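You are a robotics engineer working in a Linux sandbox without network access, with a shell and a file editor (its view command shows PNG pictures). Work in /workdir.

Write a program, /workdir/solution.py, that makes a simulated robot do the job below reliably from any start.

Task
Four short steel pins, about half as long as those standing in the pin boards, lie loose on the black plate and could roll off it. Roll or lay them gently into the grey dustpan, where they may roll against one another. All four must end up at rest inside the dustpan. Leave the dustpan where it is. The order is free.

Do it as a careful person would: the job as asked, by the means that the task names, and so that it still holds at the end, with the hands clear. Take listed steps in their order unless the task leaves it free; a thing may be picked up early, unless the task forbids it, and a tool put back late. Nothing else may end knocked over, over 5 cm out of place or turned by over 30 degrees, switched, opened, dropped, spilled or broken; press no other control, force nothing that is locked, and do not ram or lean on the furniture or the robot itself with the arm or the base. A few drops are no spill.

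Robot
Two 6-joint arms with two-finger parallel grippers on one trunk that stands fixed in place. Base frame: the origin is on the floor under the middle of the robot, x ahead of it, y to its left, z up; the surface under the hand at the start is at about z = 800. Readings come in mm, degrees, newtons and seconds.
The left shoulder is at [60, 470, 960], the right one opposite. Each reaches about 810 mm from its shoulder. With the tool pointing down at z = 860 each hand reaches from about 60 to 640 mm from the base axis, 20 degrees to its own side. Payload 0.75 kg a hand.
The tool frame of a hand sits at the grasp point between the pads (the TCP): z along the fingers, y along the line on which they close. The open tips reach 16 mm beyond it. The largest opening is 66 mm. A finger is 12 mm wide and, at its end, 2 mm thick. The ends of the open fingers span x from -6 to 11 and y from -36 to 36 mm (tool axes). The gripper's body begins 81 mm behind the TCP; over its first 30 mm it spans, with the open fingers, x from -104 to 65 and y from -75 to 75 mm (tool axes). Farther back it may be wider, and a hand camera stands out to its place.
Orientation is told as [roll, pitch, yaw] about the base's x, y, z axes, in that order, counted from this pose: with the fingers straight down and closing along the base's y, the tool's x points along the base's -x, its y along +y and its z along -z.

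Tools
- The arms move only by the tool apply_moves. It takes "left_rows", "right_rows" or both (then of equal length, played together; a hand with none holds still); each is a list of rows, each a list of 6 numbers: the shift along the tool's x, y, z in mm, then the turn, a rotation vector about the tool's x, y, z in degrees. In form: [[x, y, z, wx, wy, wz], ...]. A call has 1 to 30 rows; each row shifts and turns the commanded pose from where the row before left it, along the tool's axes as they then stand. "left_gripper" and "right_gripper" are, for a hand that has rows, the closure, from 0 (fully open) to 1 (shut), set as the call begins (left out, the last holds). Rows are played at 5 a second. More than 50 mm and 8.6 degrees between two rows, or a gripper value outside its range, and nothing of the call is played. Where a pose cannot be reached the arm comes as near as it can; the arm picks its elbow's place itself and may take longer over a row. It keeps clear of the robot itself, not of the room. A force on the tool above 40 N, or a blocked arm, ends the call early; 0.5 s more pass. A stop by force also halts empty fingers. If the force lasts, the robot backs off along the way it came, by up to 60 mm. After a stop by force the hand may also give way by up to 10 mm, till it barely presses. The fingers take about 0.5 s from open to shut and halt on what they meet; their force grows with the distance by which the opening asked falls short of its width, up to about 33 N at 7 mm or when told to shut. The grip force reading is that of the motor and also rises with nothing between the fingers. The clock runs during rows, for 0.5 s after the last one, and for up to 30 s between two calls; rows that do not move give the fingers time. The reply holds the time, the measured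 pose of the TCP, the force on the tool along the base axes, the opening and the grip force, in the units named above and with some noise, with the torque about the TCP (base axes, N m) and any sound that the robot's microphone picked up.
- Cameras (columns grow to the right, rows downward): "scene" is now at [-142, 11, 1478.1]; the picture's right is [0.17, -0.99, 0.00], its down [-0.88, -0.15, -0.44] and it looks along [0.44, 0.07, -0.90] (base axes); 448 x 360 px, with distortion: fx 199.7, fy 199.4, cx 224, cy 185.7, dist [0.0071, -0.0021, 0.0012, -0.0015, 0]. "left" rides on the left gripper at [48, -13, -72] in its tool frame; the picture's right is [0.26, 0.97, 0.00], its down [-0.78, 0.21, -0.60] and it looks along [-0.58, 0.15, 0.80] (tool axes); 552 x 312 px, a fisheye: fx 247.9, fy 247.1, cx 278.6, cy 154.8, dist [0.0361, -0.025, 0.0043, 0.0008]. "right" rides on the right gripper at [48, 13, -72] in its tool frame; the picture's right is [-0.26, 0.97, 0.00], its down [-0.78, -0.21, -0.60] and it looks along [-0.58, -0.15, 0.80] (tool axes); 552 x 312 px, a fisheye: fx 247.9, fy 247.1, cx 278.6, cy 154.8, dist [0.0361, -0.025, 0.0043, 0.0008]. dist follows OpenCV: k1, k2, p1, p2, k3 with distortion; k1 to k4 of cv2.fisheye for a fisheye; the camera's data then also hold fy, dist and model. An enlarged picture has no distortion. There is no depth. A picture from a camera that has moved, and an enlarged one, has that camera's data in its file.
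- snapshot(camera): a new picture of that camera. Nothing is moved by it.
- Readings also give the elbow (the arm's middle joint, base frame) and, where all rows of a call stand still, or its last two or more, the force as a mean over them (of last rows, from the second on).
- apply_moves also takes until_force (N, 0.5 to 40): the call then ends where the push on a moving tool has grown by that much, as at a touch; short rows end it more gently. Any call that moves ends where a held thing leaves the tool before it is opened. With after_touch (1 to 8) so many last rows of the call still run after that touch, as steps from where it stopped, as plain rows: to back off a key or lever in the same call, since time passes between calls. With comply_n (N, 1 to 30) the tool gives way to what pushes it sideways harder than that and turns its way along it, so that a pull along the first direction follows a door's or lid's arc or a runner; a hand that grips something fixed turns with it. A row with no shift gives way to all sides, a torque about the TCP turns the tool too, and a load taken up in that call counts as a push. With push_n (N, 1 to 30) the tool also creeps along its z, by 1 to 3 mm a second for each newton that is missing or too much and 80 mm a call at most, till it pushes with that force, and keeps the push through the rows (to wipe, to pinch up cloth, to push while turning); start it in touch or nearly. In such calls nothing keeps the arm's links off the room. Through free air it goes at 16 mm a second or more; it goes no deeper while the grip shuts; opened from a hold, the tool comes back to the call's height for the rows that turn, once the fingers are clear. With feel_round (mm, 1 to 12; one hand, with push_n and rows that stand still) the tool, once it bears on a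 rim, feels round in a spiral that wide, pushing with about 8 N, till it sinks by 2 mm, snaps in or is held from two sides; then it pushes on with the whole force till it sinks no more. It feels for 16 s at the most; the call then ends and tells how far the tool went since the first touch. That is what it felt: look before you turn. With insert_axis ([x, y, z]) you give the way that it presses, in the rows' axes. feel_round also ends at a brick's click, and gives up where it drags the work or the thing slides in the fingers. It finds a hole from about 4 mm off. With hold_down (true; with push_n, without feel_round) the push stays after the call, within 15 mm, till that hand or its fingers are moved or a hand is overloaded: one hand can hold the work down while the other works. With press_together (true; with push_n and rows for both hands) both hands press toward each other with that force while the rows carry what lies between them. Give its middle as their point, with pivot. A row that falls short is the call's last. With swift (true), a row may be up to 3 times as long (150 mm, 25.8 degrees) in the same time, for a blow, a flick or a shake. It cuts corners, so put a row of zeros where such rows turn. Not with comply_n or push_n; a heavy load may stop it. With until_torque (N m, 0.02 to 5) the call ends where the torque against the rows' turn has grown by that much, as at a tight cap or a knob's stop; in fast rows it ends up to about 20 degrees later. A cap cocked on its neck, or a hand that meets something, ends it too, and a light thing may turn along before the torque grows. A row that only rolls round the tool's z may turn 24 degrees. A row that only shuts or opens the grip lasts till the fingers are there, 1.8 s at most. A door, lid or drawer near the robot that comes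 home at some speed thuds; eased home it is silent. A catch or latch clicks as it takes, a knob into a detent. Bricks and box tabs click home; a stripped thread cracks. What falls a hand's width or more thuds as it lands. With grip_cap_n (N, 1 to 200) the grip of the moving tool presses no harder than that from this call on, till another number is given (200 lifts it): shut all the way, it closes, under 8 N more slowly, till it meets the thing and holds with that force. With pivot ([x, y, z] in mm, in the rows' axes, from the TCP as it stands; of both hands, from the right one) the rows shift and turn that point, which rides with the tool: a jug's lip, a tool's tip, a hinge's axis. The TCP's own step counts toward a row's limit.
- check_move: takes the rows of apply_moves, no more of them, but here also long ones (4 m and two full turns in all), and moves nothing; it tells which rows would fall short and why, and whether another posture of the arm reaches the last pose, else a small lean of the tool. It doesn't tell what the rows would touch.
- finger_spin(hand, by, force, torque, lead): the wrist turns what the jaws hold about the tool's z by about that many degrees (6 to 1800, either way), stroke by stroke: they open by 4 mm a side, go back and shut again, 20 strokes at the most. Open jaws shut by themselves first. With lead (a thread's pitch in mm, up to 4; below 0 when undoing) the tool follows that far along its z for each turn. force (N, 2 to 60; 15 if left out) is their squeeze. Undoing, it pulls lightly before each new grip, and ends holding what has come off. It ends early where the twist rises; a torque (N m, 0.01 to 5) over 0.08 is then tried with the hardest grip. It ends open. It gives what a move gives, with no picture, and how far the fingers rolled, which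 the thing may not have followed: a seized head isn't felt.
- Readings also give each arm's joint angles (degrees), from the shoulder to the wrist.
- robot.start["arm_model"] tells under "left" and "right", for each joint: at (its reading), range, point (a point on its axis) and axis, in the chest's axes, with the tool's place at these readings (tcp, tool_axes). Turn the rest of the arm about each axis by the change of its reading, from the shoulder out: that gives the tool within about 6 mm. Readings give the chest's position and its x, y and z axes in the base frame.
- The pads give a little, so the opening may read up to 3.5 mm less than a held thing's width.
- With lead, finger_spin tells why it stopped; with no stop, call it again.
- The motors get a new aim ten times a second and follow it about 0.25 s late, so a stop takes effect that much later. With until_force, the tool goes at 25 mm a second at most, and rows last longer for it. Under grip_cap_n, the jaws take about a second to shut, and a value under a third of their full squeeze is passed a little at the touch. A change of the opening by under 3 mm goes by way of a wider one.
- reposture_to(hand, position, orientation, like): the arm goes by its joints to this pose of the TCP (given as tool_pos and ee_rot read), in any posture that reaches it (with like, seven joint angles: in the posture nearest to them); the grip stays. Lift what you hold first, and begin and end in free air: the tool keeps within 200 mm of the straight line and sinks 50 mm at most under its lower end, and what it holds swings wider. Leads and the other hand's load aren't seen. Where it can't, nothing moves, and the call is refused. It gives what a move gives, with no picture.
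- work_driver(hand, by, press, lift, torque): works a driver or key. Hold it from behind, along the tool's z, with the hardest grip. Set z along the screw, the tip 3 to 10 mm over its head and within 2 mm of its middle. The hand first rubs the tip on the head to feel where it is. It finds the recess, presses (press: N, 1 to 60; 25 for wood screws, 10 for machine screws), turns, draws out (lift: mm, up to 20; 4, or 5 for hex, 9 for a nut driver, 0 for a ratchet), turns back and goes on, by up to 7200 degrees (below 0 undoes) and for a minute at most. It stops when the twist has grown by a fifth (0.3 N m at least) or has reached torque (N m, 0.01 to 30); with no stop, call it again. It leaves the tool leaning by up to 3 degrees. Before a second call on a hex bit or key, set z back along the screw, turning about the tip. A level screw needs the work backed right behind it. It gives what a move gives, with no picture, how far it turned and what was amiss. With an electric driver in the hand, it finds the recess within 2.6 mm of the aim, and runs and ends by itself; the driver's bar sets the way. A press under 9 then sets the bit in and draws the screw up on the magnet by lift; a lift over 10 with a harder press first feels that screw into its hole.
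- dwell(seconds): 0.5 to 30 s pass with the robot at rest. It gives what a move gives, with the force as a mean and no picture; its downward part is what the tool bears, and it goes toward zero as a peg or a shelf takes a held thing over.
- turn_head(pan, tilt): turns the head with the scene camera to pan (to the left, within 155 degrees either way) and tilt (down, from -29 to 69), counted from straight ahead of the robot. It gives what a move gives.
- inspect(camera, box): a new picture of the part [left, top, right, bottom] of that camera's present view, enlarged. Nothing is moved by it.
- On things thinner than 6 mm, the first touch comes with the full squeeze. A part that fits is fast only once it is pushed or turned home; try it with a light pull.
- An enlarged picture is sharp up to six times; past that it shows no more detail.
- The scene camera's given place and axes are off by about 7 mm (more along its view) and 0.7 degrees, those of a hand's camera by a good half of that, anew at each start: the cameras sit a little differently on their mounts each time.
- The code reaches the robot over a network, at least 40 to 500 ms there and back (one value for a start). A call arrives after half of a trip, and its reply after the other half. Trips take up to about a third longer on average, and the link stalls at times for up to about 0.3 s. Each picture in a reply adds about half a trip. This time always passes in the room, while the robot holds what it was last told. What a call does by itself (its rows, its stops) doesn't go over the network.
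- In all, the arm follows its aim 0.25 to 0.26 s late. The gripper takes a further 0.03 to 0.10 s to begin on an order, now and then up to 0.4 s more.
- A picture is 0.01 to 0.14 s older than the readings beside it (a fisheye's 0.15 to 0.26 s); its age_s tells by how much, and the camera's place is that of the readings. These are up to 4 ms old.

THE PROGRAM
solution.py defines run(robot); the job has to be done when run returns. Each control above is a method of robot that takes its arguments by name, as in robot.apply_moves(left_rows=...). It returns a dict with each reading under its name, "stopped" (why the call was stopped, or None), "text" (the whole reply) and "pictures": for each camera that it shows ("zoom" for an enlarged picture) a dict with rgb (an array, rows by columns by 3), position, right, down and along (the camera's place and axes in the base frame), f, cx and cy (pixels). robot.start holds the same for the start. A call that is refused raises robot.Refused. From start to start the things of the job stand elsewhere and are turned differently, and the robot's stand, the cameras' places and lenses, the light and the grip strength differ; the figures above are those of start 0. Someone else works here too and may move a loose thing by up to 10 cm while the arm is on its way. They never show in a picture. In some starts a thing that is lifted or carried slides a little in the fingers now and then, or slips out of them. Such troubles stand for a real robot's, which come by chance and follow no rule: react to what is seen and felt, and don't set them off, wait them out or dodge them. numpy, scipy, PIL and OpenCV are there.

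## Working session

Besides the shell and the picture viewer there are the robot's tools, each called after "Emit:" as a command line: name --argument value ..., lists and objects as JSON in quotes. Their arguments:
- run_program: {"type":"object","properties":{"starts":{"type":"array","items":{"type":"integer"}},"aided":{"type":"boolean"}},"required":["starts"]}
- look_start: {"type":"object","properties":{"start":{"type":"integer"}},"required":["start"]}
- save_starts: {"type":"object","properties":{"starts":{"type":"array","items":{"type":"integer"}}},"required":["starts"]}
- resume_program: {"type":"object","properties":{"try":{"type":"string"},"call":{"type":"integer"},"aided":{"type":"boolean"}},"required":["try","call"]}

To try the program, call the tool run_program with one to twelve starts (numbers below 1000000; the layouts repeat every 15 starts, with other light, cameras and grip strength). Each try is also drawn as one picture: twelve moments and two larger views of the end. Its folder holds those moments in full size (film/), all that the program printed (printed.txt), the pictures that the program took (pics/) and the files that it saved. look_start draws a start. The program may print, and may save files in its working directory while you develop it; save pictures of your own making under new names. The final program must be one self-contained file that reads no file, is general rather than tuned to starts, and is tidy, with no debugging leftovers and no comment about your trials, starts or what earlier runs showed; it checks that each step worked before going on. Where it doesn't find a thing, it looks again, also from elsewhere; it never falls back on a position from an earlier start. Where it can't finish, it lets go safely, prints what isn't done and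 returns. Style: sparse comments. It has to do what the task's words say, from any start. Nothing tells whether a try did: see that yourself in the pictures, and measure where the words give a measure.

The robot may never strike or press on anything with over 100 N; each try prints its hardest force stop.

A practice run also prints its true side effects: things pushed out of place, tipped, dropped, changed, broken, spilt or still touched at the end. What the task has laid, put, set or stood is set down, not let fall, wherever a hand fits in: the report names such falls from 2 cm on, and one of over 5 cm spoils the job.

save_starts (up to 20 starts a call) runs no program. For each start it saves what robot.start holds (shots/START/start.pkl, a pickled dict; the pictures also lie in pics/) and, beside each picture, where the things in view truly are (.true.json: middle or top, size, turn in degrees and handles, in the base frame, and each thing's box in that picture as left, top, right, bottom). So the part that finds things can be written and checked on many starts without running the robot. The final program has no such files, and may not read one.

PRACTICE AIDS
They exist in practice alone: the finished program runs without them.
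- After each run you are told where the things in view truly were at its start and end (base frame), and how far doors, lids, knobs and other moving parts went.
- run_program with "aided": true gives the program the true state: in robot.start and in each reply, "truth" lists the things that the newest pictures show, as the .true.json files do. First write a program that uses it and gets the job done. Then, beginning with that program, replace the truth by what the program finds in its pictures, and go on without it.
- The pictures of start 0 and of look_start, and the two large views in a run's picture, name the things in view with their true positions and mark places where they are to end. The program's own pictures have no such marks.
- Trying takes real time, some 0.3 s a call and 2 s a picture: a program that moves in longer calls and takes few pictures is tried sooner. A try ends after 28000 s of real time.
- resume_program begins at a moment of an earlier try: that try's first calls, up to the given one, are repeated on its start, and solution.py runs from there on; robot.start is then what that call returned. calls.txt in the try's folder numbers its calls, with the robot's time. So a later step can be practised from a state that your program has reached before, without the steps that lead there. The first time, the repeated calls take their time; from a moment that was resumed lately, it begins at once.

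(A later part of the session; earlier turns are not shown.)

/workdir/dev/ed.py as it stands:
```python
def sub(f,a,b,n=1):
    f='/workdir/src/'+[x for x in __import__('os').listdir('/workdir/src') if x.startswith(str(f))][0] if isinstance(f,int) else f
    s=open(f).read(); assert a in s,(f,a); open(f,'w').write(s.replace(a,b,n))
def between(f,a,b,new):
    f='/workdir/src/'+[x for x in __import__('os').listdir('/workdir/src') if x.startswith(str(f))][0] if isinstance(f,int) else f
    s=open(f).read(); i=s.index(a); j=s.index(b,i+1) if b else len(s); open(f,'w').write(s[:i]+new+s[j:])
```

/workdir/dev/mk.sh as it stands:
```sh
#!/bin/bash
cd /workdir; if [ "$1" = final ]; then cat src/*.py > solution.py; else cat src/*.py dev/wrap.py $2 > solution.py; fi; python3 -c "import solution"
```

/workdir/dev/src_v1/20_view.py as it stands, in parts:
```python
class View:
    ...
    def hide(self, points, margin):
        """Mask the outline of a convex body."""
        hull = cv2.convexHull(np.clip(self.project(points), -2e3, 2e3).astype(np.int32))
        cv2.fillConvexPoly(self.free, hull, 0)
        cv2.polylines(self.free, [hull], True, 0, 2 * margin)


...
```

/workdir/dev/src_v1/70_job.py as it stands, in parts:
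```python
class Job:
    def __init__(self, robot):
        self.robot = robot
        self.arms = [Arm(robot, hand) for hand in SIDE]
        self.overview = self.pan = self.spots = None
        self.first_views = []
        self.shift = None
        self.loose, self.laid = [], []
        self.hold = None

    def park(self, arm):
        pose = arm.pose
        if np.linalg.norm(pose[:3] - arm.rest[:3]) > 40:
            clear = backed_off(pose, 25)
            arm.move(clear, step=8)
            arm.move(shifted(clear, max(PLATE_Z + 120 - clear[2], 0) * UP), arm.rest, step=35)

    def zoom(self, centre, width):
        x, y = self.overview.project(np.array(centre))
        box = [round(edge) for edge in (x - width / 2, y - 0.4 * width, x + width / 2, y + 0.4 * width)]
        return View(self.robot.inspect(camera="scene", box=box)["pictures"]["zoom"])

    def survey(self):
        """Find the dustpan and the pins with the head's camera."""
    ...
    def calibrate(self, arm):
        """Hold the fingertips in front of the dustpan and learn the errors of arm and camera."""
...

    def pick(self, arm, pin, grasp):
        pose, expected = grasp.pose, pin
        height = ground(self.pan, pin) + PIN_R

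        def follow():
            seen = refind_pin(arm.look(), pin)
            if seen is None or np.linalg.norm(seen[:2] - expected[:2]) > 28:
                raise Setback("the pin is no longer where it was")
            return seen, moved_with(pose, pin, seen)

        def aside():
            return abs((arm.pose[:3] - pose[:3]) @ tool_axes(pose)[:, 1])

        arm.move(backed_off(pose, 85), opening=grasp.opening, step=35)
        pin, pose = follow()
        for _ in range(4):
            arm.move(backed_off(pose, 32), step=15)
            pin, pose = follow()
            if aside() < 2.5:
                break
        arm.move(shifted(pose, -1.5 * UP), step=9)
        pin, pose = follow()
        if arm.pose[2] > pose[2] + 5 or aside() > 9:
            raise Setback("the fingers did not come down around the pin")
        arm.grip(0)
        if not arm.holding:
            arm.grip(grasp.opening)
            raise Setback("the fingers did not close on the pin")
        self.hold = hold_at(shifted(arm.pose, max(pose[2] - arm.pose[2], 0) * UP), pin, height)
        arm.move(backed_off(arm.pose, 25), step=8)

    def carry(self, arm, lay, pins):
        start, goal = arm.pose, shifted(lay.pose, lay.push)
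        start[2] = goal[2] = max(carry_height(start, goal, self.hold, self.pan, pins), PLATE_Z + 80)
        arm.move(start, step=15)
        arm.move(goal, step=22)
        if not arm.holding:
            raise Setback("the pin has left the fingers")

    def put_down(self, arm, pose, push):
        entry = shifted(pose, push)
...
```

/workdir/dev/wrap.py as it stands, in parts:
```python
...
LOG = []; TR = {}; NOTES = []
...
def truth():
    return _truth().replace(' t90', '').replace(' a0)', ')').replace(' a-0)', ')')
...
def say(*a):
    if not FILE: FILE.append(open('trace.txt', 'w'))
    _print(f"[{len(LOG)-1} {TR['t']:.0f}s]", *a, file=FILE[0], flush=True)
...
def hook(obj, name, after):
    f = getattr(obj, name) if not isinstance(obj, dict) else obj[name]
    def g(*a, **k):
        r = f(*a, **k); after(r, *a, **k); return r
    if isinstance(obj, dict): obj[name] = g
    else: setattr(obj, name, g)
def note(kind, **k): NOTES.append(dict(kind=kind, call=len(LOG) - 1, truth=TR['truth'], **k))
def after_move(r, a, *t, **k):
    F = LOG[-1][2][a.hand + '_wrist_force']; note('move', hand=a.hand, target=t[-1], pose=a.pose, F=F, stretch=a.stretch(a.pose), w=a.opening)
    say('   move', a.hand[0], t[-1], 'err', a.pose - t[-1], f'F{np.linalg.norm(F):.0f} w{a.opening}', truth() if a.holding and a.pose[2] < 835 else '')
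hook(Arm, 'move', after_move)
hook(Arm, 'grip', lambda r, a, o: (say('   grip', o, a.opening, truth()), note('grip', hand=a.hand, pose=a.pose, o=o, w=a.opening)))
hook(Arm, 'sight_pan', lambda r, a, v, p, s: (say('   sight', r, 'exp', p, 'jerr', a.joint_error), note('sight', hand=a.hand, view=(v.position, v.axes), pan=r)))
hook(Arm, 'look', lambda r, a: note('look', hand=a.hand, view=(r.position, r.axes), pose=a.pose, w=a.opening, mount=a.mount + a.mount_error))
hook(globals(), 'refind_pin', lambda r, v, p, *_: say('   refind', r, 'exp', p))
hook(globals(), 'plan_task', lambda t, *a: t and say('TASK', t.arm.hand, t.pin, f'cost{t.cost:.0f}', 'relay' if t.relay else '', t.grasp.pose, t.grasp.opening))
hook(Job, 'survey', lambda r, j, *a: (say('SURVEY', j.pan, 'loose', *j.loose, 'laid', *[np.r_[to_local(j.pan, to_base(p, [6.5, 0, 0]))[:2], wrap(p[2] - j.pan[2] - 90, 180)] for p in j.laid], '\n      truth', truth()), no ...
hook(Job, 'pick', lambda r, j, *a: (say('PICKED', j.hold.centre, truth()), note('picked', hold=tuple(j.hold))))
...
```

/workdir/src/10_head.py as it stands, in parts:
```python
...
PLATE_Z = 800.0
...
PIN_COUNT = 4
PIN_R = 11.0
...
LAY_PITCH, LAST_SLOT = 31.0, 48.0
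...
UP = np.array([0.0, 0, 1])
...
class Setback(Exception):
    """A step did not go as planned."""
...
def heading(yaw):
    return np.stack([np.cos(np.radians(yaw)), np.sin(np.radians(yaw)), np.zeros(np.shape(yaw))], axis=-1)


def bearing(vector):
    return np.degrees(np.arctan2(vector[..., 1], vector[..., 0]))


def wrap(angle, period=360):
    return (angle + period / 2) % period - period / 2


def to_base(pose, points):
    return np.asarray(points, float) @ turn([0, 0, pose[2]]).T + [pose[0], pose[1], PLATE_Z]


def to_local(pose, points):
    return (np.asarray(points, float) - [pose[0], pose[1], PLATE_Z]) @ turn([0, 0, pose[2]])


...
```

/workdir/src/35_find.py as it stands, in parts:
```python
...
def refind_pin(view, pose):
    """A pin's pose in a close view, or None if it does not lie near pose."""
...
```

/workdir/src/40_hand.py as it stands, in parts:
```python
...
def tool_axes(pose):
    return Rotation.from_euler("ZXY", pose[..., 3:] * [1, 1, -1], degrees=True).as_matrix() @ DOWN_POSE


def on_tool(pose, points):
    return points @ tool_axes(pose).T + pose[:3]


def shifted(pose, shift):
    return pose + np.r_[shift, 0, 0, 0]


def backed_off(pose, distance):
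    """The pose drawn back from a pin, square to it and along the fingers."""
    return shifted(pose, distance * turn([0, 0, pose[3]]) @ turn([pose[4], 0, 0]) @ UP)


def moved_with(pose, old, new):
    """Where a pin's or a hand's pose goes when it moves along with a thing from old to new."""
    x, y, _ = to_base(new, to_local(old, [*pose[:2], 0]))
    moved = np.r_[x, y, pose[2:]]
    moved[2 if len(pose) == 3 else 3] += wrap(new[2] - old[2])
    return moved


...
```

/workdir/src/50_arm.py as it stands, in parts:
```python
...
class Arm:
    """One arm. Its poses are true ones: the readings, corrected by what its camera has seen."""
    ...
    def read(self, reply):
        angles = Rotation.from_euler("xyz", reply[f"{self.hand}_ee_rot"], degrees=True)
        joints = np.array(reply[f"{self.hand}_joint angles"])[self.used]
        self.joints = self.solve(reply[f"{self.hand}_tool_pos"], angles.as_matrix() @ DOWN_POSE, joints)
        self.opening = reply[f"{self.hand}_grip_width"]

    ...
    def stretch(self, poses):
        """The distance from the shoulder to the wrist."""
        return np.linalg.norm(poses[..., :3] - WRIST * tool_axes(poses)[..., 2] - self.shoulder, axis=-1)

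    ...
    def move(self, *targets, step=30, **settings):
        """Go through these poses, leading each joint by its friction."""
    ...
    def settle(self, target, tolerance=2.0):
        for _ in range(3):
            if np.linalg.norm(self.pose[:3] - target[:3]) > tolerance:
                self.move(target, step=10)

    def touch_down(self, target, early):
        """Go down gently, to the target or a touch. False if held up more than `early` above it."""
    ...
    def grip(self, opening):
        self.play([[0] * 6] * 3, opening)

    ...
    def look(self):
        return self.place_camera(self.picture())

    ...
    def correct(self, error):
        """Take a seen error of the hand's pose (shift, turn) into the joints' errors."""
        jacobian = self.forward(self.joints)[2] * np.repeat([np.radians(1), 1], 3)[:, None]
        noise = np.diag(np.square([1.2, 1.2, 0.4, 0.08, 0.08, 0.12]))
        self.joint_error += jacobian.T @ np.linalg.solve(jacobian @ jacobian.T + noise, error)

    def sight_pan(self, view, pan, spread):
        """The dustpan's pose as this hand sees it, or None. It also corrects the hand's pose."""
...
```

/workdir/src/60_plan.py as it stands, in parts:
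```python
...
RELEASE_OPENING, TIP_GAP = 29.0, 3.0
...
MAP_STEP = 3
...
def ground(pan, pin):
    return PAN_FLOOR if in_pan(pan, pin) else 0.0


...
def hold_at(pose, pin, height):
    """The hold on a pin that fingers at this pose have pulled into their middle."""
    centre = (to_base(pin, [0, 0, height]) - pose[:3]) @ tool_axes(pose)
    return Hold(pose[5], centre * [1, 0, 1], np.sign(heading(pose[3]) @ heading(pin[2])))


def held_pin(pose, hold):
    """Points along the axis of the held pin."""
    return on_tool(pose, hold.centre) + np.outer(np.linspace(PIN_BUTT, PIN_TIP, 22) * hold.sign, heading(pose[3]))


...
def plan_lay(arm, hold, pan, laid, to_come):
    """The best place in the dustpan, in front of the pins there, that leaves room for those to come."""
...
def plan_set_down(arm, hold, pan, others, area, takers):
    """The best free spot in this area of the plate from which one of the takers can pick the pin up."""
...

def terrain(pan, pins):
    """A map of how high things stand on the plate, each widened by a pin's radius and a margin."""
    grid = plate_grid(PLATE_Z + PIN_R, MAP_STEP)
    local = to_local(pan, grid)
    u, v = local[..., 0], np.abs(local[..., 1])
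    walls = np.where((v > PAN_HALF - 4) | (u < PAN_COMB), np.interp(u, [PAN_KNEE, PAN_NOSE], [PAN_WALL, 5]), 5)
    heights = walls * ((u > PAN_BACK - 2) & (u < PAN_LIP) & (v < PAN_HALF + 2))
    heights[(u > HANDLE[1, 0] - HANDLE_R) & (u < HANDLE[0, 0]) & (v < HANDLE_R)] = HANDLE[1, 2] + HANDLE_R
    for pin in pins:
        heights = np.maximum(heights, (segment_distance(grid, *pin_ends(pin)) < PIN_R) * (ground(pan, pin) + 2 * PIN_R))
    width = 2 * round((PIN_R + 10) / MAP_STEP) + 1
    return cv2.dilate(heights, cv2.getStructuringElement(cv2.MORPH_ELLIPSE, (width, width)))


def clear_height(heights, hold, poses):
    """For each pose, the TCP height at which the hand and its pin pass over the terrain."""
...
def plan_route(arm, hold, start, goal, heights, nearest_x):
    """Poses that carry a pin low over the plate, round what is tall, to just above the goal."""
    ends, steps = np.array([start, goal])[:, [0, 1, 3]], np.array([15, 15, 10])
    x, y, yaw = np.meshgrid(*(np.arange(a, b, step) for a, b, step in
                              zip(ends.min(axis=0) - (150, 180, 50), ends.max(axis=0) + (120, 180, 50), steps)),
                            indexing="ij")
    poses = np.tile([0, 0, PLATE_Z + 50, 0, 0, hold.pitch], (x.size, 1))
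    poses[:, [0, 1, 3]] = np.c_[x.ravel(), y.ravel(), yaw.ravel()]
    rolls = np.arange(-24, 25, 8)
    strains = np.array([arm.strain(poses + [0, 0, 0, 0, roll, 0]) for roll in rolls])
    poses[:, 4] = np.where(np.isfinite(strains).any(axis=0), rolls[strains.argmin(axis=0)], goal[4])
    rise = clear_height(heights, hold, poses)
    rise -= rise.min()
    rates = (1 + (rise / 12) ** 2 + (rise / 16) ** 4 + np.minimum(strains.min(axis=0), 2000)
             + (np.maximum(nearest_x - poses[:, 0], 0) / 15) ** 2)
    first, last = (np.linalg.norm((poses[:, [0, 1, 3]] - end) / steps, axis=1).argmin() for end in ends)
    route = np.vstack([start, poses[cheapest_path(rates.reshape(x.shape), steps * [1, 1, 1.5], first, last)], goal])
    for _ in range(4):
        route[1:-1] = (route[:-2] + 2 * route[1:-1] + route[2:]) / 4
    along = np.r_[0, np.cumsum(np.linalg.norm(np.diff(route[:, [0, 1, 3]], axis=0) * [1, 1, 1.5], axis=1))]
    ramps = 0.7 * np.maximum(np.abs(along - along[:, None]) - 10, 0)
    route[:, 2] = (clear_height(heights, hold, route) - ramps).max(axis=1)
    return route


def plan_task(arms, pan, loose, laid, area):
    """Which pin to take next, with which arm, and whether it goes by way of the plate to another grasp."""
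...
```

View /workdir/dev/m1.png

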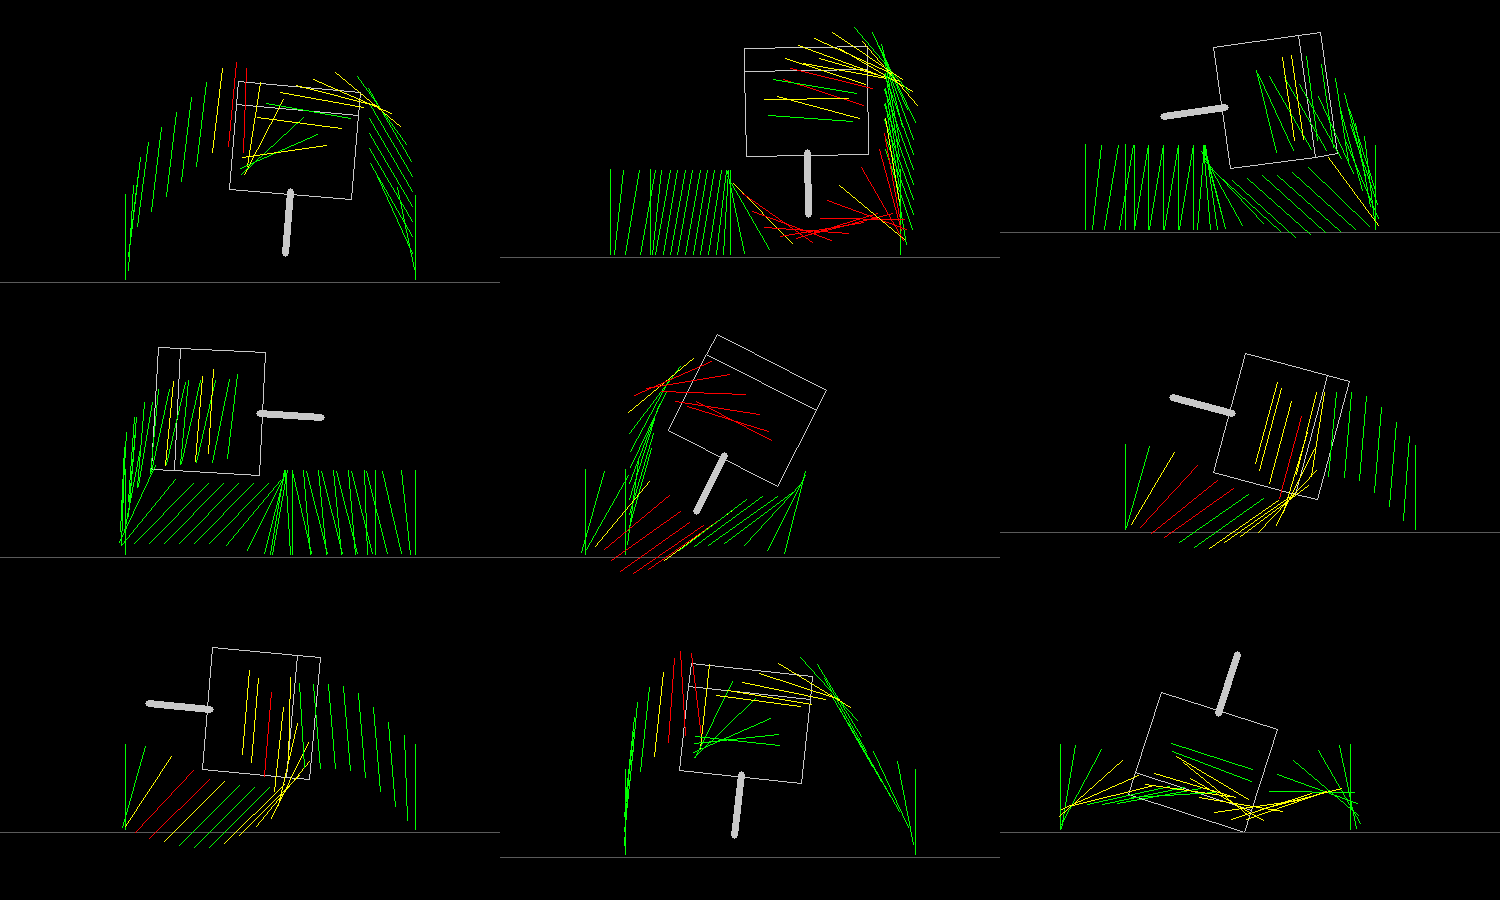

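```bash
cd /workdir && python3 - <<'E'
exec(open('/workdir/dev/ed.py').read())
sub(60,'''    width = 2 * round((PIN_R + 10) / MAP_STEP) + 1
    return cv2.dilate(heights, cv2.getStructuringElement(cv2.MORPH_ELLIPSE, (width, width)))
''','''    return widened(heights, PIN_R + 10)
''')
sub(60,'def terrain(','''def widened(heights, radius):
    width = 2 * round(radius / MAP_STEP) + 1
    return cv2.dilate(heights, cv2.getStructuringElement(cv2.MORPH_ELLIPSE, (width, width)))


def terrain(''')
sub(60,'rise = clear_height(heights, hold, poses)','rise = clear_height(widened(heights, 6), hold, poses)')
sub(60,'(rise / 16) ** 4','(rise / 19) ** 4')
sub(60,'(np.maximum(nearest_x - poses[:, 0], 0) / 15) ** 2','(np.maximum(nearest_x - poses[:, 0], 0) / 2) ** 2')
sub(60,'''    for _ in range(4):
        route[1:-1]''','''    for _ in range(3):
        route[1:-1]''')
sub(70,'''        self.overview = self.pan = self.spots = None
        self.first_views = []
''','''        self.overview = self.pan = self.area = None
''')
between(70,'    def park','    def zoom','''    def park(self, arm):
        if np.linalg.norm(arm.pose[:3] - arm.rest[:3]) < 40:
            return
        if arm.pose[2] < PLATE_Z + 40:
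            arm.move(backed_off(arm.pose, 30), step=8)
        if arm.pose[2] < PLATE_Z + 90:
            back = tool_axes(arm.pose)[:, 2]
            arm.move(shifted(arm.pose, back * (PLATE_Z + 110 - arm.pose[2]) / back[2]), step=15)
        if arm.pose[2] < PLATE_Z + 90:
            raise Setback(f"the {arm.hand} hand did not rise")
        arm.move(arm.rest, step=35)

''')
between(70,'    def pick','def run','''    def pick(self, arm, pin, grasp):
        pose, expected = grasp.pose, pin

        def follow(lengthwise):
            """Aim anew by the hand's camera. From close by it cannot judge the pin's length."""
            seen = refind_pin(arm.look(), pin)
            if seen is None or np.linalg.norm(seen[:2] - expected[:2]) > 28:
                raise Setback("the pin is no longer where it was")
            if not lengthwise:
                seen[:2] -= heading(seen[2])[:2] * (heading(seen[2])[:2] @ (seen - pin)[:2])
            return seen, moved_with(pose, pin, seen)

        def aside():
            return abs((arm.pose[:3] - pose[:3]) @ tool_axes(pose)[:, 1])

        arm.move(backed_off(pose, 85), opening=grasp.opening, step=35)
        pin, pose = follow(True)
        for _ in range(4):
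            arm.move(backed_off(pose, 32), step=15)
            pin, pose = follow(False)
            if aside() < 2.5:
                break
        # Fingertips that bear on the ground jam as they close: feel for it, then stand just clear.
        if not arm.touch_down(shifted(pose, -4 * UP), 10):
            raise Setback("the fingers did not come down around the pin")
        arm.correct([0, 0, pose[2] - arm.pose[2], 0, 0, 0])
        for _ in range(4):
            if not pose[2] + 1.2 < arm.pose[2] < pose[2] + 6:
                arm.move(shifted(pose, TIP_GAP * UP), step=4)
        pin, pose = follow(False)
        if aside() > 9:
            raise Setback("the pin is not between the fingers")
        with suppress(Stopped):
            arm.grip(0)
        if not arm.holding:
            arm.grip(grasp.opening)
            raise Setback("the fingers did not close on the pin")
        self.hold = hold_at(arm.pose, pin, ground(self.pan, pin) + PIN_R)

    def carry(self, arm, lay):
        heights = terrain(self.pan, self.loose + self.laid)
        route = plan_route(arm, self.hold, arm.pose, shifted(lay.pose, lay.push), heights, self.area[0][0] - 12)
        arm.move(route[0], step=7)
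        arm.settle(route[0], 6)
        arm.move(*route[1:], step=16)
        if not arm.holding:
            raise Setback("the pin has left the fingers")

    def put_down(self, arm, pose, push):
        """Lower the pin, roll those behind it back by push, and let go. Returns the pin's pose."""
        entry = shifted(pose, push)
        above = shifted(entry, (arm.pose[2] - entry[2]) * UP)
        arm.move(above, shifted(entry, 24 * UP), step=8)
        arm.settle(shifted(entry, 24 * UP), 3.5)
        if push.any():
            if not arm.touch_down(shifted(entry, 5 * UP), 6):
                raise Setback("the pin does not come down")
            arm.move(shifted(pose, 6 * UP), step=4)
        if not arm.touch_down(pose, 4):
            raise Setback("the pin does not come down")
        pose, hold = arm.pose, self.hold
        if not arm.holding:
            raise Setback("the pin has left the fingers")
        arm.grip(RELEASE_OPENING)
        self.hold = None
        return np.array([*on_tool(pose, hold.centre)[:2], bearing(hold.sign * heading(pose[3]))])

    def lay_in_pan(self, arm):
        lay = plan_lay(arm, self.hold, self.pan, self.laid, max(PIN_COUNT - len(self.laid) - 1, 0))
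        if lay is None:
            raise Setback("there is no place for the pin within reach")
        self.carry(arm, lay)
        view = arm.look()
        spine = held_pin(arm.pose, self.hold)
        view.hide(np.vstack([spine + PIN_R * d for d in np.vstack([np.eye(3), -np.eye(3)])]), 8)
        pan = arm.sight_pan(view, self.pan, (8, 8, 2, 4, 1.5, 1.5))
        if pan is None:
            pan = self.pan
        pin = self.put_down(arm, moved_with(lay.pose, self.pan, pan), lay.push)
        pin = moved_with(pin, pan, self.pan)
        front = to_local(self.pan, to_base(pin, [0, 0, 0]))[0] - LAY_PITCH
        for other in reversed(self.laid):
            u = to_local(self.pan, to_base(other, [0, 0, 0]))[0]
            other += min(front - u, 0) * heading(self.pan[2])
            front = min(u, front) - 2 * PIN_R
        self.laid.append(pin)

    def set_aside(self, arm, takers):
        lay = plan_set_down(arm, self.hold, self.pan, self.loose + self.laid, self.area, takers)
        if lay is None:
            raise Setback("there is no free spot on the plate within reach")
        self.carry(arm, lay)
        self.put_down(arm, lay.pose, lay.push)

    def step(self):
        """One round of looking and acting. True once all pins are seen in the dustpan."""
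        for arm in self.arms:
            if arm.holding and self.hold:
                self.set_aside(arm, self.arms)
            self.park(arm)
        self.survey()
        if self.shift is None:
            shifts = []
            for arm in self.arms:
                shifts.append(self.calibrate(arm))
                self.park(arm)
            self.shift = np.mean(shifts, axis=0) * [1, 1, 0]
            return False
        if self.area is None:
            x, y, _ = np.transpose(self.loose)
            self.area = (np.median(x) + 5, np.median(x) + 130), (y.min(), y.max())
        if not self.loose:
            return True
        task = plan_task(self.arms, self.pan, self.loose, self.laid, self.area)
        if task is None:
            raise Setback("no pin can be grasped")
        self.loose = [pin for pin in self.loose if pin is not task.pin]
        self.pick(task.arm, task.pin, task.grasp)
        for tries_left in (2, 1, 0):
            try:
                self.set_aside(task.arm, [task.taker]) if task.relay else self.lay_in_pan(task.arm)
                return False
            except Stopped:
                if not (tries_left and task.arm.holding):
                    raise


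''')
sub('dev/c4.py','x0-10)','x0-7)')
sub('dev/wrap.py',"hook(Arm, 'move', after_move)","""hook(Arm, 'move', after_move)
_play = Arm.play
def play(a, rows, *x, **k):
    try: _play(a, rows, *x, **k)
    except Stopped as e:
        r = LOG[-1][2]; say('   STOP', str(e)[:110], a.pose, 'F', r[a.hand + '_wrist_force'], f'st{a.stretch(a.pose):.0f}', truth()); note('stop', hand=a.hand, pose=a.pose, why=str(e), until=k.get('until_force')); raise
Arm.play = play""")
sub('dev/wrap.py',"f'F{np.linalg.norm(F):.0f} w{a.opening}'","f'F{np.linalg.norm(F):.0f} Fz{F[2]:.0f} w{a.opening}'")
E
dev/mk.sh; timeout 570 python3 dev/c4.py 0 2 8 10 11 3| cut -c1-150
```

```text
0 [473. -88.  -5.]
   l   c62 g3.9 w44.0 r0.0 lay [-87.  24.  33.] [ 5. 14.] push0 st551/555 len506 hmax56 >48:91
   l   c100 g5.7 w44.0 r10.0 lay [-87.  24.  33.] [ 5. 14.] push31 st548/572 len528 hmax54 >48:78
   r   c29 g1.3 w44.0 r0.0 lay [85. -6. 18.] [20.  0.] push26 st517/542 len487 hmax46 >48:0
   r   c34 g1.2 w44.0 r0.0 lay [85. -6. 18.] [45.  0.] push6 st535/546 len495 hmax46 >48:0
   4.9s
2 [ 551. -114.    1.]
   r   c34 g1.2 w44.0 r0.0 lay [91. -6. 18.] [-15.  -0.] push0 st542/545 len478 hmax57 >48:66
   r   c40 g1.1 w44.0 r0.0 lay [ 91. -18.  18.] [0. 0.] push16 st520/545 len510 hmax46 >48:0
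   l R c92 g0.1 w44.0 r0.0 lay [0. 0. 0.] [351.2  40. ] push0 st523/525 len160 hmax20 >48:0
   r   c35 g4.7 w44.0 r0.0 lay [ 91. -12.  33.] [15. -0.] push16 st529/556 len354 hmax66 >48:133
   l R c101 g0.0 w44.0 r0.0 lay [0. 0. 0.] [351.2  40. ] push0 st523/525 len240 hmax20 >48:0
   r   c36 g4.7 w44.0 r0.0 lay [ 91. -18.  33.] [40.  0.] push6 st535/557 len353 hmax66 >48:133
   17.2s
8 [536.  17. -27.]
   l   c53 g1.2 w44.0 r0.0 lay [-117.   24.   18.] [-5. 14.] push0 st555/558 len463 hmax66 >48:158
   r   c54 g3.8 w44.0 r0.0 lay [ 63. -18.  33.] [ 40. -14.] push0 st553/554 len440 hmax39 >48:0
   r   c66 g3.8 w44.0 r0.0 lay [ 63. -24.  33.] [ 55. -14.] push16 st552/560 len446 hmax46 >48:0
   l R c120 g2.4 w44.0 r0.0 lay [-15. -12.  26.] [349.  -86.3] push0 st543/544 len423 hmax84 >48:245
   r   c55 g4.7 w44.0 r0.0 lay [ 63. -24.  33.] [ 55. -14.] push31 st552/566 len431 hmax46 >48:0
   10.9s
10 [ 533.  -38. -105.]
   l   c54 g3.8 w44.0 r0.0 lay [-15. -24.  33.] [-5. -0.] push0 st555/556 len321 hmax66 >48:161
   l   c82 g3.8 w44.0 r0.0 lay [-23. -24.  33.] [  5. -14.] push30 st550/568 len431 hmax66 >48:175
   r   c32 g1.2 w44.0 r0.0 lay [-15.  12.  18.] [40. -0.] push6 st538/538 len209 hmax46 >48:0
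   r   c38 g1.1 w44.0 r0.0 lay [-15.  12.  18.] [50.  0.] push21 st530/526 len260 hmax46 >48:0
   3.1s
11 [555.   3. -95.]
   l   c45 g3.8 w44.0 r0.0 lay [ -5. -18.  33.] [-5. -0.] push0 st553/556 len308 hmax66 >48:190
   l   c65 g3.8 w44.0 r0.0 lay [-13. -24.  33.] [  5. -14.] push30 st536/558 len411 hmax66 >48:189
   r   c40 g2.4 w44.0 r0.0 lay [-5. 18. 26.] [ 40. -14.] push6 st541/540 len253 hmax46 >48:0
   r   c46 g2.3 w44.0 r0.0 lay [-5. 18. 26.] [50.  0.] push21 st542/535 len310 hmax46 >48:0
   2.8s
3 [575. -26. -82.]
   r   c41 g3.8 w44.0 r0.0 lay [ 8. 18. 33.] [ -0. -14.] push0 st542/544 len290 hmax25 >48:0
   r   c46 g3.8 w44.0 r0.0 lay [ 8. 12. 33.] [ 20. -14.] push11 st541/538 len334 hmax46 >48:0
   l R c102 g2.4 w44.0 r0.0 lay [15.  0. 26.] [398.4  68.2] push0 st496/498 len182 hmax20 >48:0
   r   c31 g5.8 w44.0 r10.0 lay [ 8. 12. 33.] [40.  0.] push11 st539/538 len270 hmax66 >48:163
   l R c108 g2.3 w44.0 r0.0 lay [15.  0. 26.] [398.4  68.2] push0 st496/498 len262 hmax20 >48:0
   r   c30 g5.8 w44.0 r10.0 lay [ 8. 12. 33.] [50.  0.] push21 st533/539 len287 hmax66 >48:167
   20.3s
```

Emit:
run_program --starts '[0,2,4]' --aided true

```text
start 0: the program ran to its end; ended at 296 s after 152 calls; force stops 0; side effects: short pin is still touched; picture: runs/012_start0/film.png
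truly, at the start (base frame, mm): short locating pin middle [306.0, 250.0, 811.0], turned -90.0 degrees; dustpan top [473.0, -88.0, 805.0], turned -5.0 degrees; short locating pin middle [305.0, -250.0, 811.0], turned -90.0 degrees; short locating pin middle [306.0, 330.0, 811.0], turned -90.0 degrees; short locating pin middle [305.0, -330.0, 811.0], turned -90.0 degrees; dustpan middle [435.0, -85.0, 832.0], turned -5.0 degrees; locating pin middle [693.0, -197.0, 1010.0], turned -90.0 degrees
truly, at the end (base frame, mm): short locating pin middle [457.0, -67.0, 814.0], turned -176.0 degrees; dustpan top [470.0, -88.0, 805.0], turned -5.0 degrees; short locating pin middle [305.0, -250.0, 811.0], turned -90.0 degrees; short locating pin middle [313.0, 310.0, 823.0], turned 90.0 degrees; short locating pin middle [305.0, -330.0, 811.0], turned -90.0 degrees; dustpan middle [432.0, -85.0, 832.0], turned -5.0 degrees; marker pen middle [550.0, -420.0, 809.0], turned -90.0 degrees
[41] Looking again: the pin is no longer where it was.
[64] Looking again: the pin does not come down.
[67] Looking again: stopped in row 16 (left hand): the held thing left the tool; the commanded pose is now the measured one.
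[91] Looking again: the pin does not come down.
[98] Looking again: the pin does not come down.
[104] Looking again: the pin does not come down.
[110] Looking again: the pin does not come down.
[116] Looking again: the pin does not come down.
[122] Looking again: the pin does not come down.
[128] Looking again: the pin does not come down.
[134] Looking again: the pin does not come down.
[140] Looking again: the pin does not come down.
[146] Looking again: the pin does not come down.
[152] Looking again: the pin does not come down.
[152] Not done.
[152] END pan[470. -88.  -5.] in(-15,20,14 a9) (305,-250,11) (313,310,23 a180 t87) (305,-330,11) maxF 30

start 2: the program ran to its end; ended at 57 s after 32 calls; force stops 0; side effects: short pin is still touched; picture: runs/012_start2/film.png
truly, at the start (base frame, mm): short locating pin middle [356.0, 200.0, 811.0], turned -90.0 degrees; dustpan top [551.0, -114.0, 805.0], turned 1.0 degrees; short locating pin middle [356.0, -300.0, 811.0], turned -90.0 degrees; short locating pin middle [356.0, 280.0, 811.0], turned -90.0 degrees; short locating pin middle [356.0, -380.0, 811.0], turned -90.0 degrees; dustpan middle [513.0, -115.0, 832.0], turned 1.0 degrees; locating pin middle [743.0, -247.0, 1010.0], turned -90.0 degrees; marker pen middle [600.0, -470.0, 809.0], turned -90.0 degrees
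truly, at the end (base frame, mm): short locating pin middle [356.0, 200.0, 811.0], turned -90.0 degrees; dustpan top [551.0, -114.0, 805.0], turned 1.0 degrees; short locating pin middle [533.0, -111.0, 833.0], turned 2.0 degrees; short locating pin middle [356.0, 280.0, 811.0], turned -90.0 degrees; short locating pin middle [356.0, -380.0, 811.0], turned -90.0 degrees; dustpan middle [513.0, -115.0, 832.0], turned 1.0 degrees; locating pin middle [743.0, -247.0, 1010.0], turned -90.0 degrees; marker pen middle [600.0, -470.0, 809.0], turned -90.0 degrees; long blank middle [871.0, -266.0, 885.0], turned -90.0 degrees; long blank middle [871.0, -266.0, 887.0], turned -90.0 degrees; locating pin middle [894.0, -143.0, 1019.0], turned -90.0 degrees
truly, parts that move: long blank flange turns from -100 (shut) to 100 (open) degrees: 0 at the start, 0 to 0 on the way, 0 at the end; long blank flange turns from -100 (shut) to 100 (open) degrees: -0 at the start, -0 to -0 on the way, -0 at the end
[32] Looking again: the pin does not come down.
[32] Looking again: there is no free spot on the plate within reach.
[32] Looking again: there is no free spot on the plate within reach.
[32] Looking again: there is no free spot on the plate within reach.
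[32] Looking again: there is no free spot on the plate within reach.
[32] Looking again: there is no free spot on the plate within reach.
[32] Looking again: there is no free spot on the plate within reach.
[32] Looking again: there is no free spot on the plate within reach.
[32] Looking again: there is no free spot on the plate within reach.
[32] Looking again: there is no free spot on the plate within reach.
[32] Looking again: there is no free spot on the plate within reach.
[32] Looking again: there is no free spot on the plate within reach.
[32] Looking again: there is no free spot on the plate within reach.
[32] Looking again: there is no free spot on the plate within reach.
[32] Looking again: there is no free spot on the plate within reach.
[32] Not done.
[32] END pan[ 551. -114.    1.] (356,200,11) in(-18,3,33 a1 t91) (356,280,11) (356,-380,11) maxF 25

start 4: the program ran to its end; ended at 61 s after 33 calls; force stops 0; side effects: short pin is still touched; picture: runs/012_start4/film.png
truly, at the start (base frame, mm): short locating pin middle [306.0, 300.0, 811.0], turned -90.0 degrees; dustpan top [365.0, 140.0, 805.0], turned 179.0 degrees; short locating pin middle [306.0, -200.0, 811.0], turned -90.0 degrees; short locating pin middle [306.0, 380.0, 811.0], turned -90.0 degrees; short locating pin middle [306.0, -280.0, 811.0], turned -90.0 degrees; dustpan middle [403.0, 139.0, 832.0], turned 179.0 degrees; locating pin middle [693.0, -147.0, 1010.0], turned -90.0 degrees
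truly, at the end (base frame, mm): short locating pin middle [306.0, 300.0, 811.0], turned -90.0 degrees; dustpan top [365.0, 140.0, 805.0], turned 179.0 degrees; short locating pin middle [367.0, 128.0, 840.0], turned -1.0 degrees; short locating pin middle [306.0, 380.0, 811.0], turned -90.0 degrees; short locating pin middle [306.0, -280.0, 811.0], turned -90.0 degrees; dustpan middle [403.0, 139.0, 832.0], turned 179.0 degrees
[33] Looking again: the pin does not come down.
[33] Looking again: there is no free spot on the plate within reach.
[33] Looking again: there is no free spot on the plate within reach.
[33] Looking again: there is no free spot on the plate within reach.
[33] Looking again: there is no free spot on the plate within reach.
[33] Looking again: there is no free spot on the plate within reach.
[33] Looking again: there is no free spot on the plate within reach.
[33] Looking again: there is no free spot on the plate within reach.
[33] Looking again: there is no free spot on the plate within reach.
[33] Looking again: there is no free spot on the plate within reach.
[33] Looking again: there is no free spot on the plate within reach.
[33] Looking again: there is no free spot on the plate within reach.
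[33] Looking again: there is no free spot on the plate within reach.
[33] Looking again: there is no free spot on the plate within reach.
[33] Looking again: there is no free spot on the plate within reach.
[33] Not done.
[33] END pan[365. 140. 179.] (306,300,11) in(-2,12,40 a0 t91) (306,380,11) (306,-280,11) maxF 29
```

```bash
cd /workdir && cat runs/012_start0/trace.txt | cut -c1-250 | sed -n 16,90p | sed 's/(305,-250,11)//;s/(305,-330,11)//'
```

```text
[19 32s]    move l [299.4 254.5 849.6  -1.8   0.   33. ] err [ 1.1 -0.4  0.1  0.1 -0.1 -0. ] F8 Fz7 w44.1 
[20 32s]    refind [303.  252.9  -2. ] exp [300.5 254.4  -1.8]
[21 38s]    STOP stopped in row 19 (left hand): the force on the tool changed by as much as was asked; the commanded pose now l [299.3 251.8 817.6  -2.2  -0.   33.2] F [-1.7, 2.3, 2.0] st251 pan[473. -88.  -5.] (306,250,11)  (306,330,11)
[22 39s]    move l [299.4 253.  820.6  -2.    0.   33. ] err [ 0.1 -0.2  1.2  0.2 -0.1  0.1] F13 Fz-12 w43.9 
[23 39s]    refind [309.4 251.9  -1.8] exp [300.5 253.   -2. ]
[24 41s]    grip 0 21.1 pan[473. -88.  -5.] (306,252,11)  (306,330,11) 
[24 41s] PICKED [ 5.6 -0.   9.9] pan[473. -88.  -5.] (306,252,11)  (306,330,11) 
[25 43s]    move l [299.8 253.5 842.4  -1.7  -0.   33. ] err [-0.7  0.5 -1.9 -0.1 -0.2 -0.2] F12 Fz-12 w21.1 
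[27 55s]    move l [476.  -65.6 866.1 -87.6  24.   33. ] err [-2.4  0.1 -3.6 -0.7 -0.6 -0.8] F6 Fz4 w21.1 
[27 55s] CARRIED pan[473. -88.  -5.] in(5,16,52 a7)  (306,330,11) 
[28 55s]    sight [473.7 -84.2  -5.6] exp [474.6 -86.   -5.6] jerr [ 0.5 -0.8  0.6 -1.  -0.3  0.2]
[29 57s]    move l [475.1 -63.8 853.1 -87.6  24.   33. ] err [-0.7  0.1  0.4  0.2  0.1 -0.1] F5 Fz4 w21.1 
[30 61s]    move l [475.1 -63.8 829.1 -87.6  24.   33. ] err [-0.7 -0.2  1.  -0.1  0.2 -0.1] F6 Fz5 w21.1 pan[473. -88.  -5.] in(5,18,15 a7)  (306,330,11) 
[31 63s]    grip 29.0 29.2 pan[470. -88.  -5.] in(15,19,15 a8)  (306,330,11) 
[32 65s]    move l [463.5 -64.6 859.8 -87.4  24.2  33.4] err [ 0.5  0.  -2.7 -0.1 -0.  -0.2] F26 Fz-7 w29.2 
[33 67s]    move l [438.7 -27.8 910.  -87.5  24.2  33.1] err [-0.4 -0.5  1.3  0.1 -0.1  0.2] F20 Fz-5 w29.2 
[34 72s]    move l [ 190.  430. 1060.    0.    0.    0.] err [ 1.   2.1 -0.   0.  -0.5  0.3] F10 Fz4 w29.2 
[37 72s] SURVEY [471.8 -86.2  -5.2] loose [ 303.  -247.1   -0.2] [ 302.  -327.5   -0.2] [306.5 333.1  -0.5] laid [ 4.3 13.8  7.9] 
      truth pan[470. -88.  -5.] in(13,19,15 a8)  (306,330,11) 
[37 72s] TASK left [306.5 333.1  -0.5] cost95  [302.8 331.3 821.4  -0.5  10.   33. ] 44.0
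[38 77s]    move l [302.7 316.6 905.2  -0.5  10.   33. ] err [-4.2 -6.2  3.6 -0.5 -1.   0.3] F7 Fz7 w43.9 
[39 77s]    refind [304.5 337.6  -0.5] exp [306.5 333.1  -0.5]
[40 79s]    move l [300.8 330.3 853.   -0.5  10.   33. ] err [ 1.2 -1.  -1.1 -0.2 -0.4 -0.1] F7 Fz6 w43.9 
[41 79s]    refind None exp [304.5 337.6  -0.5]
[41 79s] >>> Looking again: the pin is no longer where it was.
[42 82s]    move l [263.7 320.  910.   -0.7   9.6  32.9] err [-0.8  2.1 -1.4  0.4  0.6  0.1] F12 Fz-12 w43.9 
[43 84s]    move l [ 190.  430. 1060.    0.    0.    0.] err [-1.5  0.9 -1.2  0.1 -0.4 -0.1] F9 Fz-8 w43.9 
[46 84s] SURVEY [471.8 -86.2  -5.2] loose [ 303.  -247.1   -0.5] [ 302.  -327.5   -0.2] [348.5 290.4   1.2] laid [ 4.3 13.8  7.9] 
      truth pan[470. -88.  -5.] in(13,19,15 a8)  (347,287,11 a182) 
[46 84s] TASK left [348.5 290.4   1.2] cost93  [347.4 290.4 817.6   1.2   0.   33. ] 44.0
[47 90s]    move l [347.4 290.4 902.6   1.2   0.   33. ] err [-2.7 -5.6  2.6 -0.6 -0.3 -0.1] F12 Fz2 w43.9 
[48 90s]    refind [344.9 293.7   2.2] exp [348.5 290.4   1.2]
[49 92s]    move l [343.9 293.6 849.6   2.2   0.   33. ] err [-0.3 -0.6 -0.9 -0.3 -0.4  0.1] F7 Fz7 w43.9 
[50 92s]    refind [361.5 292.8   2. ] exp [344.9 293.7   2.2]
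[51 97s]    STOP stopped in row 16 (left hand): the force on the tool changed by as much as was asked; the commanded pose now l [344.2 291.9 821.9   1.8  -0.   33.2] F [-1.5, 1.2, 1.0] st253 pan[470. -88.  -5.] in(13,19,15 a8)  (347,287,
[52 98s]    move l [343.9 292.2 820.6   2.    0.   33. ] err [ 1.3 -0.1  1.7  0.1 -0.3  0.3] F14 Fz-9 w43.8 
[53 98s]    refind [363.  291.4   2.2] exp [345.  292.2   2. ]
[54 100s]    grip 0 20.9 pan[470. -88.  -5.] in(13,19,15 a8)  (347,291,11 a182) 
[54 100s] PICKED [ 6.  -0.   9.5] pan[470. -88.  -5.] in(13,19,15 a8)  (347,291,11 a182) 
[55 102s]    move l [344.8 292.9 842.2   2.2  -0.2  33.2] err [ 0.2  0.2 -1.4  0.3  0.2 -0.3] F13 Fz-12 w20.9 
[57 114s]    move l [503.5 -69.  867.3 -87.2  24.   33.2] err [-1.6  1.1 -4.5 -0.5  0.  -0.8] F30 Fz-1 w20.9 
[57 114s] CARRIED pan[470. -88.  -5.] in(13,19,15 a8)  in(36,13,56 a6 t91) 
[58 114s]    sight None exp [471.8 -86.2  -5.2] jerr [ 0.5  0.2  0.5 -2.5 -0.6  2. ]
[59 116s]    move l [503.5 -69.  853.1 -87.2  24.   33.2] err [-0.1 -0.9  0.   0.2 -0.2 -0. ] F6 Fz4 w20.9 
[60 119s]    move l [503.5 -69.  834.1 -87.2  24.   33.2] err [ 0.9  0.5 -0.4 -0.  -0.2 -0. ] F6 Fz4 w20.9 pan[470. -88.  -5.] in(13,19,15 a8)  in(39,13,27 a7 t92) 
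[61 122s]    move l [473.2 -66.3 835.1 -87.2  24.   33.2] err [-0.1  0.1  0.2  0.   0.2  0.1] F29 Fz-7 w20.9 
[62 124s]    STOP stopped in row 4 (left hand): the force on the tool changed by as much as was asked; the commanded pose now li [473.7 -66.4 834.9 -86.8  24.3  33.6] F [5.8, -8.2, -0.3] st548 pan[470. -88.  -5.] in(-14,19,14 a9)  in(9,1
[63 126s]    STOP stopped in row 4 (left hand): the force on the tool changed by as much as was asked; the commanded pose now li [473.9 -66.3 834.8 -86.9  24.3  33.6] F [-2.4, 2.7, -1.0] st548 pan[470. -88.  -5.] in(-14,19,14 a9)  in(9,1
[64 127s]    STOP stopped in row 3 (left hand): the force on the tool changed by as much as was asked; the commanded pose now li [474.  -66.2 834.7 -86.9  24.3  33.6] F [-4.6, 4.1, -0.4] st548 pan[470. -88.  -5.] in(-14,19,14 a9)  in(9,1
[64 127s] >>> Looking again: the pin does not come down.
[65 130s]    move l [474.  -66.2 867.1 -86.9  24.3  33.6] err [-1.4 -0.4  1.1  0.1 -0.3 -0.1] F11 Fz-11 w20.6 
[67 141s]    STOP stopped in row 16 (left hand): the held thing left the tool; the commanded pose is now the measured one [407.1 247.  850.2 -27.1  -1.1  34.6] F [-9.6, 7.2, 2.7] st304 pan[470. -88.  -5.] in(-15,20,14 a9)  (424,232,11 a1
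[67 141s] >>> Looking again: stopped in row 16 (left hand): the held thing left the tool; the commanded pose is now the measured one.
[68 143s]    move l [371.  266.8 910.  -27.1  -1.1  34.6] err [ 1.2 -2.1  0.1 -0.6  0.1  0. ] F14 Fz-6 w0.1 
[69 146s]    move l [ 190.  430. 1060.    0.    0.    0.] err [-1.2  1.8 -3.6  1.4  0.5  0.5] F9 Fz-8 w0.1 
[72 146s] SURVEY [471.8 -86.1  -5.2] loose [424.4 238.4 331.8] [ 303.  -247.1   -0.5] [ 302.  -327.5   -0.2] laid [ 4.3 13.8  7.9] 
      truth pan[470. -88.  -5.] in(-15,20,14 a9)  (424,232,11 a152) 
[72 146s] TASK left [424.4 238.4 331.8] cost86  [423.5 238.9 817.6 -28.2   0.   33. ] 44.0
[73 152s]    move l [423.5 238.9 902.6 -28.2   0.   33. ] err [ 3.1  3.3 -0.8 -0.   0.3 -0.3] F11 Fz2 w44.1 
[74 152s]    refind [409.3 241.8 333.2] exp [424.4 238.4 331.8]
[75 154s]    move l [408.3 242.3 849.6 -26.8   0.   33. ] err [ 1.  -4.3  1.6 -0.2 -0.   0.1] F8 Fz7 w44.1 
[76 154s]    refind [409.1 243.6 331.8] exp [409.3 241.8 333.2]
[77 156s]    move l [409.  243.7 849.6 -28.2   0.   33. ] err [ 0.7  1.2 -1.3  0.3  0.2 -0.2] F14 Fz-6 w44.1 
[78 156s]    refind [408.5 243.5 331.8] exp [410.  243.1 331.8]
[79 162s]    move l [408.8 243.3 813.6 -28.2   0.   33. ] err [ 0.6 -0.7  2.7 -0.2  0.1 -0.3] F3 Fz3 w44.1 
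[80 163s]    move l [408.8 243.3 820.6 -28.2   0.   33. ] err [-1.1  0.1 -2.7 -0.2  0.1  0.1] F16 Fz-7 w44.1 
[81 164s]    move l [408.8 243.3 820.6 -28.2   0.   33. ] err [ 0.1 -0.2  0.1  0.3 -0.1  0.2] F7 Fz-6 w44.1 
[82 164s]    refind [419.  237.8 333.5] exp [409.8 242.8 331.8]
[83 166s]    grip 0 21.2 pan[470. -88.  -5.] in(-15,20,14 a9)  (424,231,11 a152) 
[83 166s] PICKED [ 5.2 -0.   8.8] pan[470. -88.  -5.] in(-15,20,14 a9)  (424,231,11 a152) 
[84 168s]    move l [409.3 242.8 841.2 -28.   -0.2  33.2] err [-0.9  2.9 -3.7  0.3  0.4 -0.4] F12 Fz-11 w21.2 
[86 178s]    move l [503.9 -68.7 867.8 -87.2  24.   33.2] err [ 0.1 -0.6  0.5 -0.3  0.2 -0.3] F30 Fz-0 w21.2 
[86 178s] CARRIED pan[470. -88.  -5.] in(-15,20,14 a9)  in(40,1,61 a7) 
[87 178s]    sight None exp [471.8 -86.1  -5.2] jerr [ 0.6 -0.1  0.6 -2.2 -0.4  1.8]
[88 180s]    move l [503.9 -68.7 853.1 -87.2  24.   33.2] err [-1.8  0.  -0.6 -0.2 -0.3 -0.1] F6 Fz4 w21.2 
```

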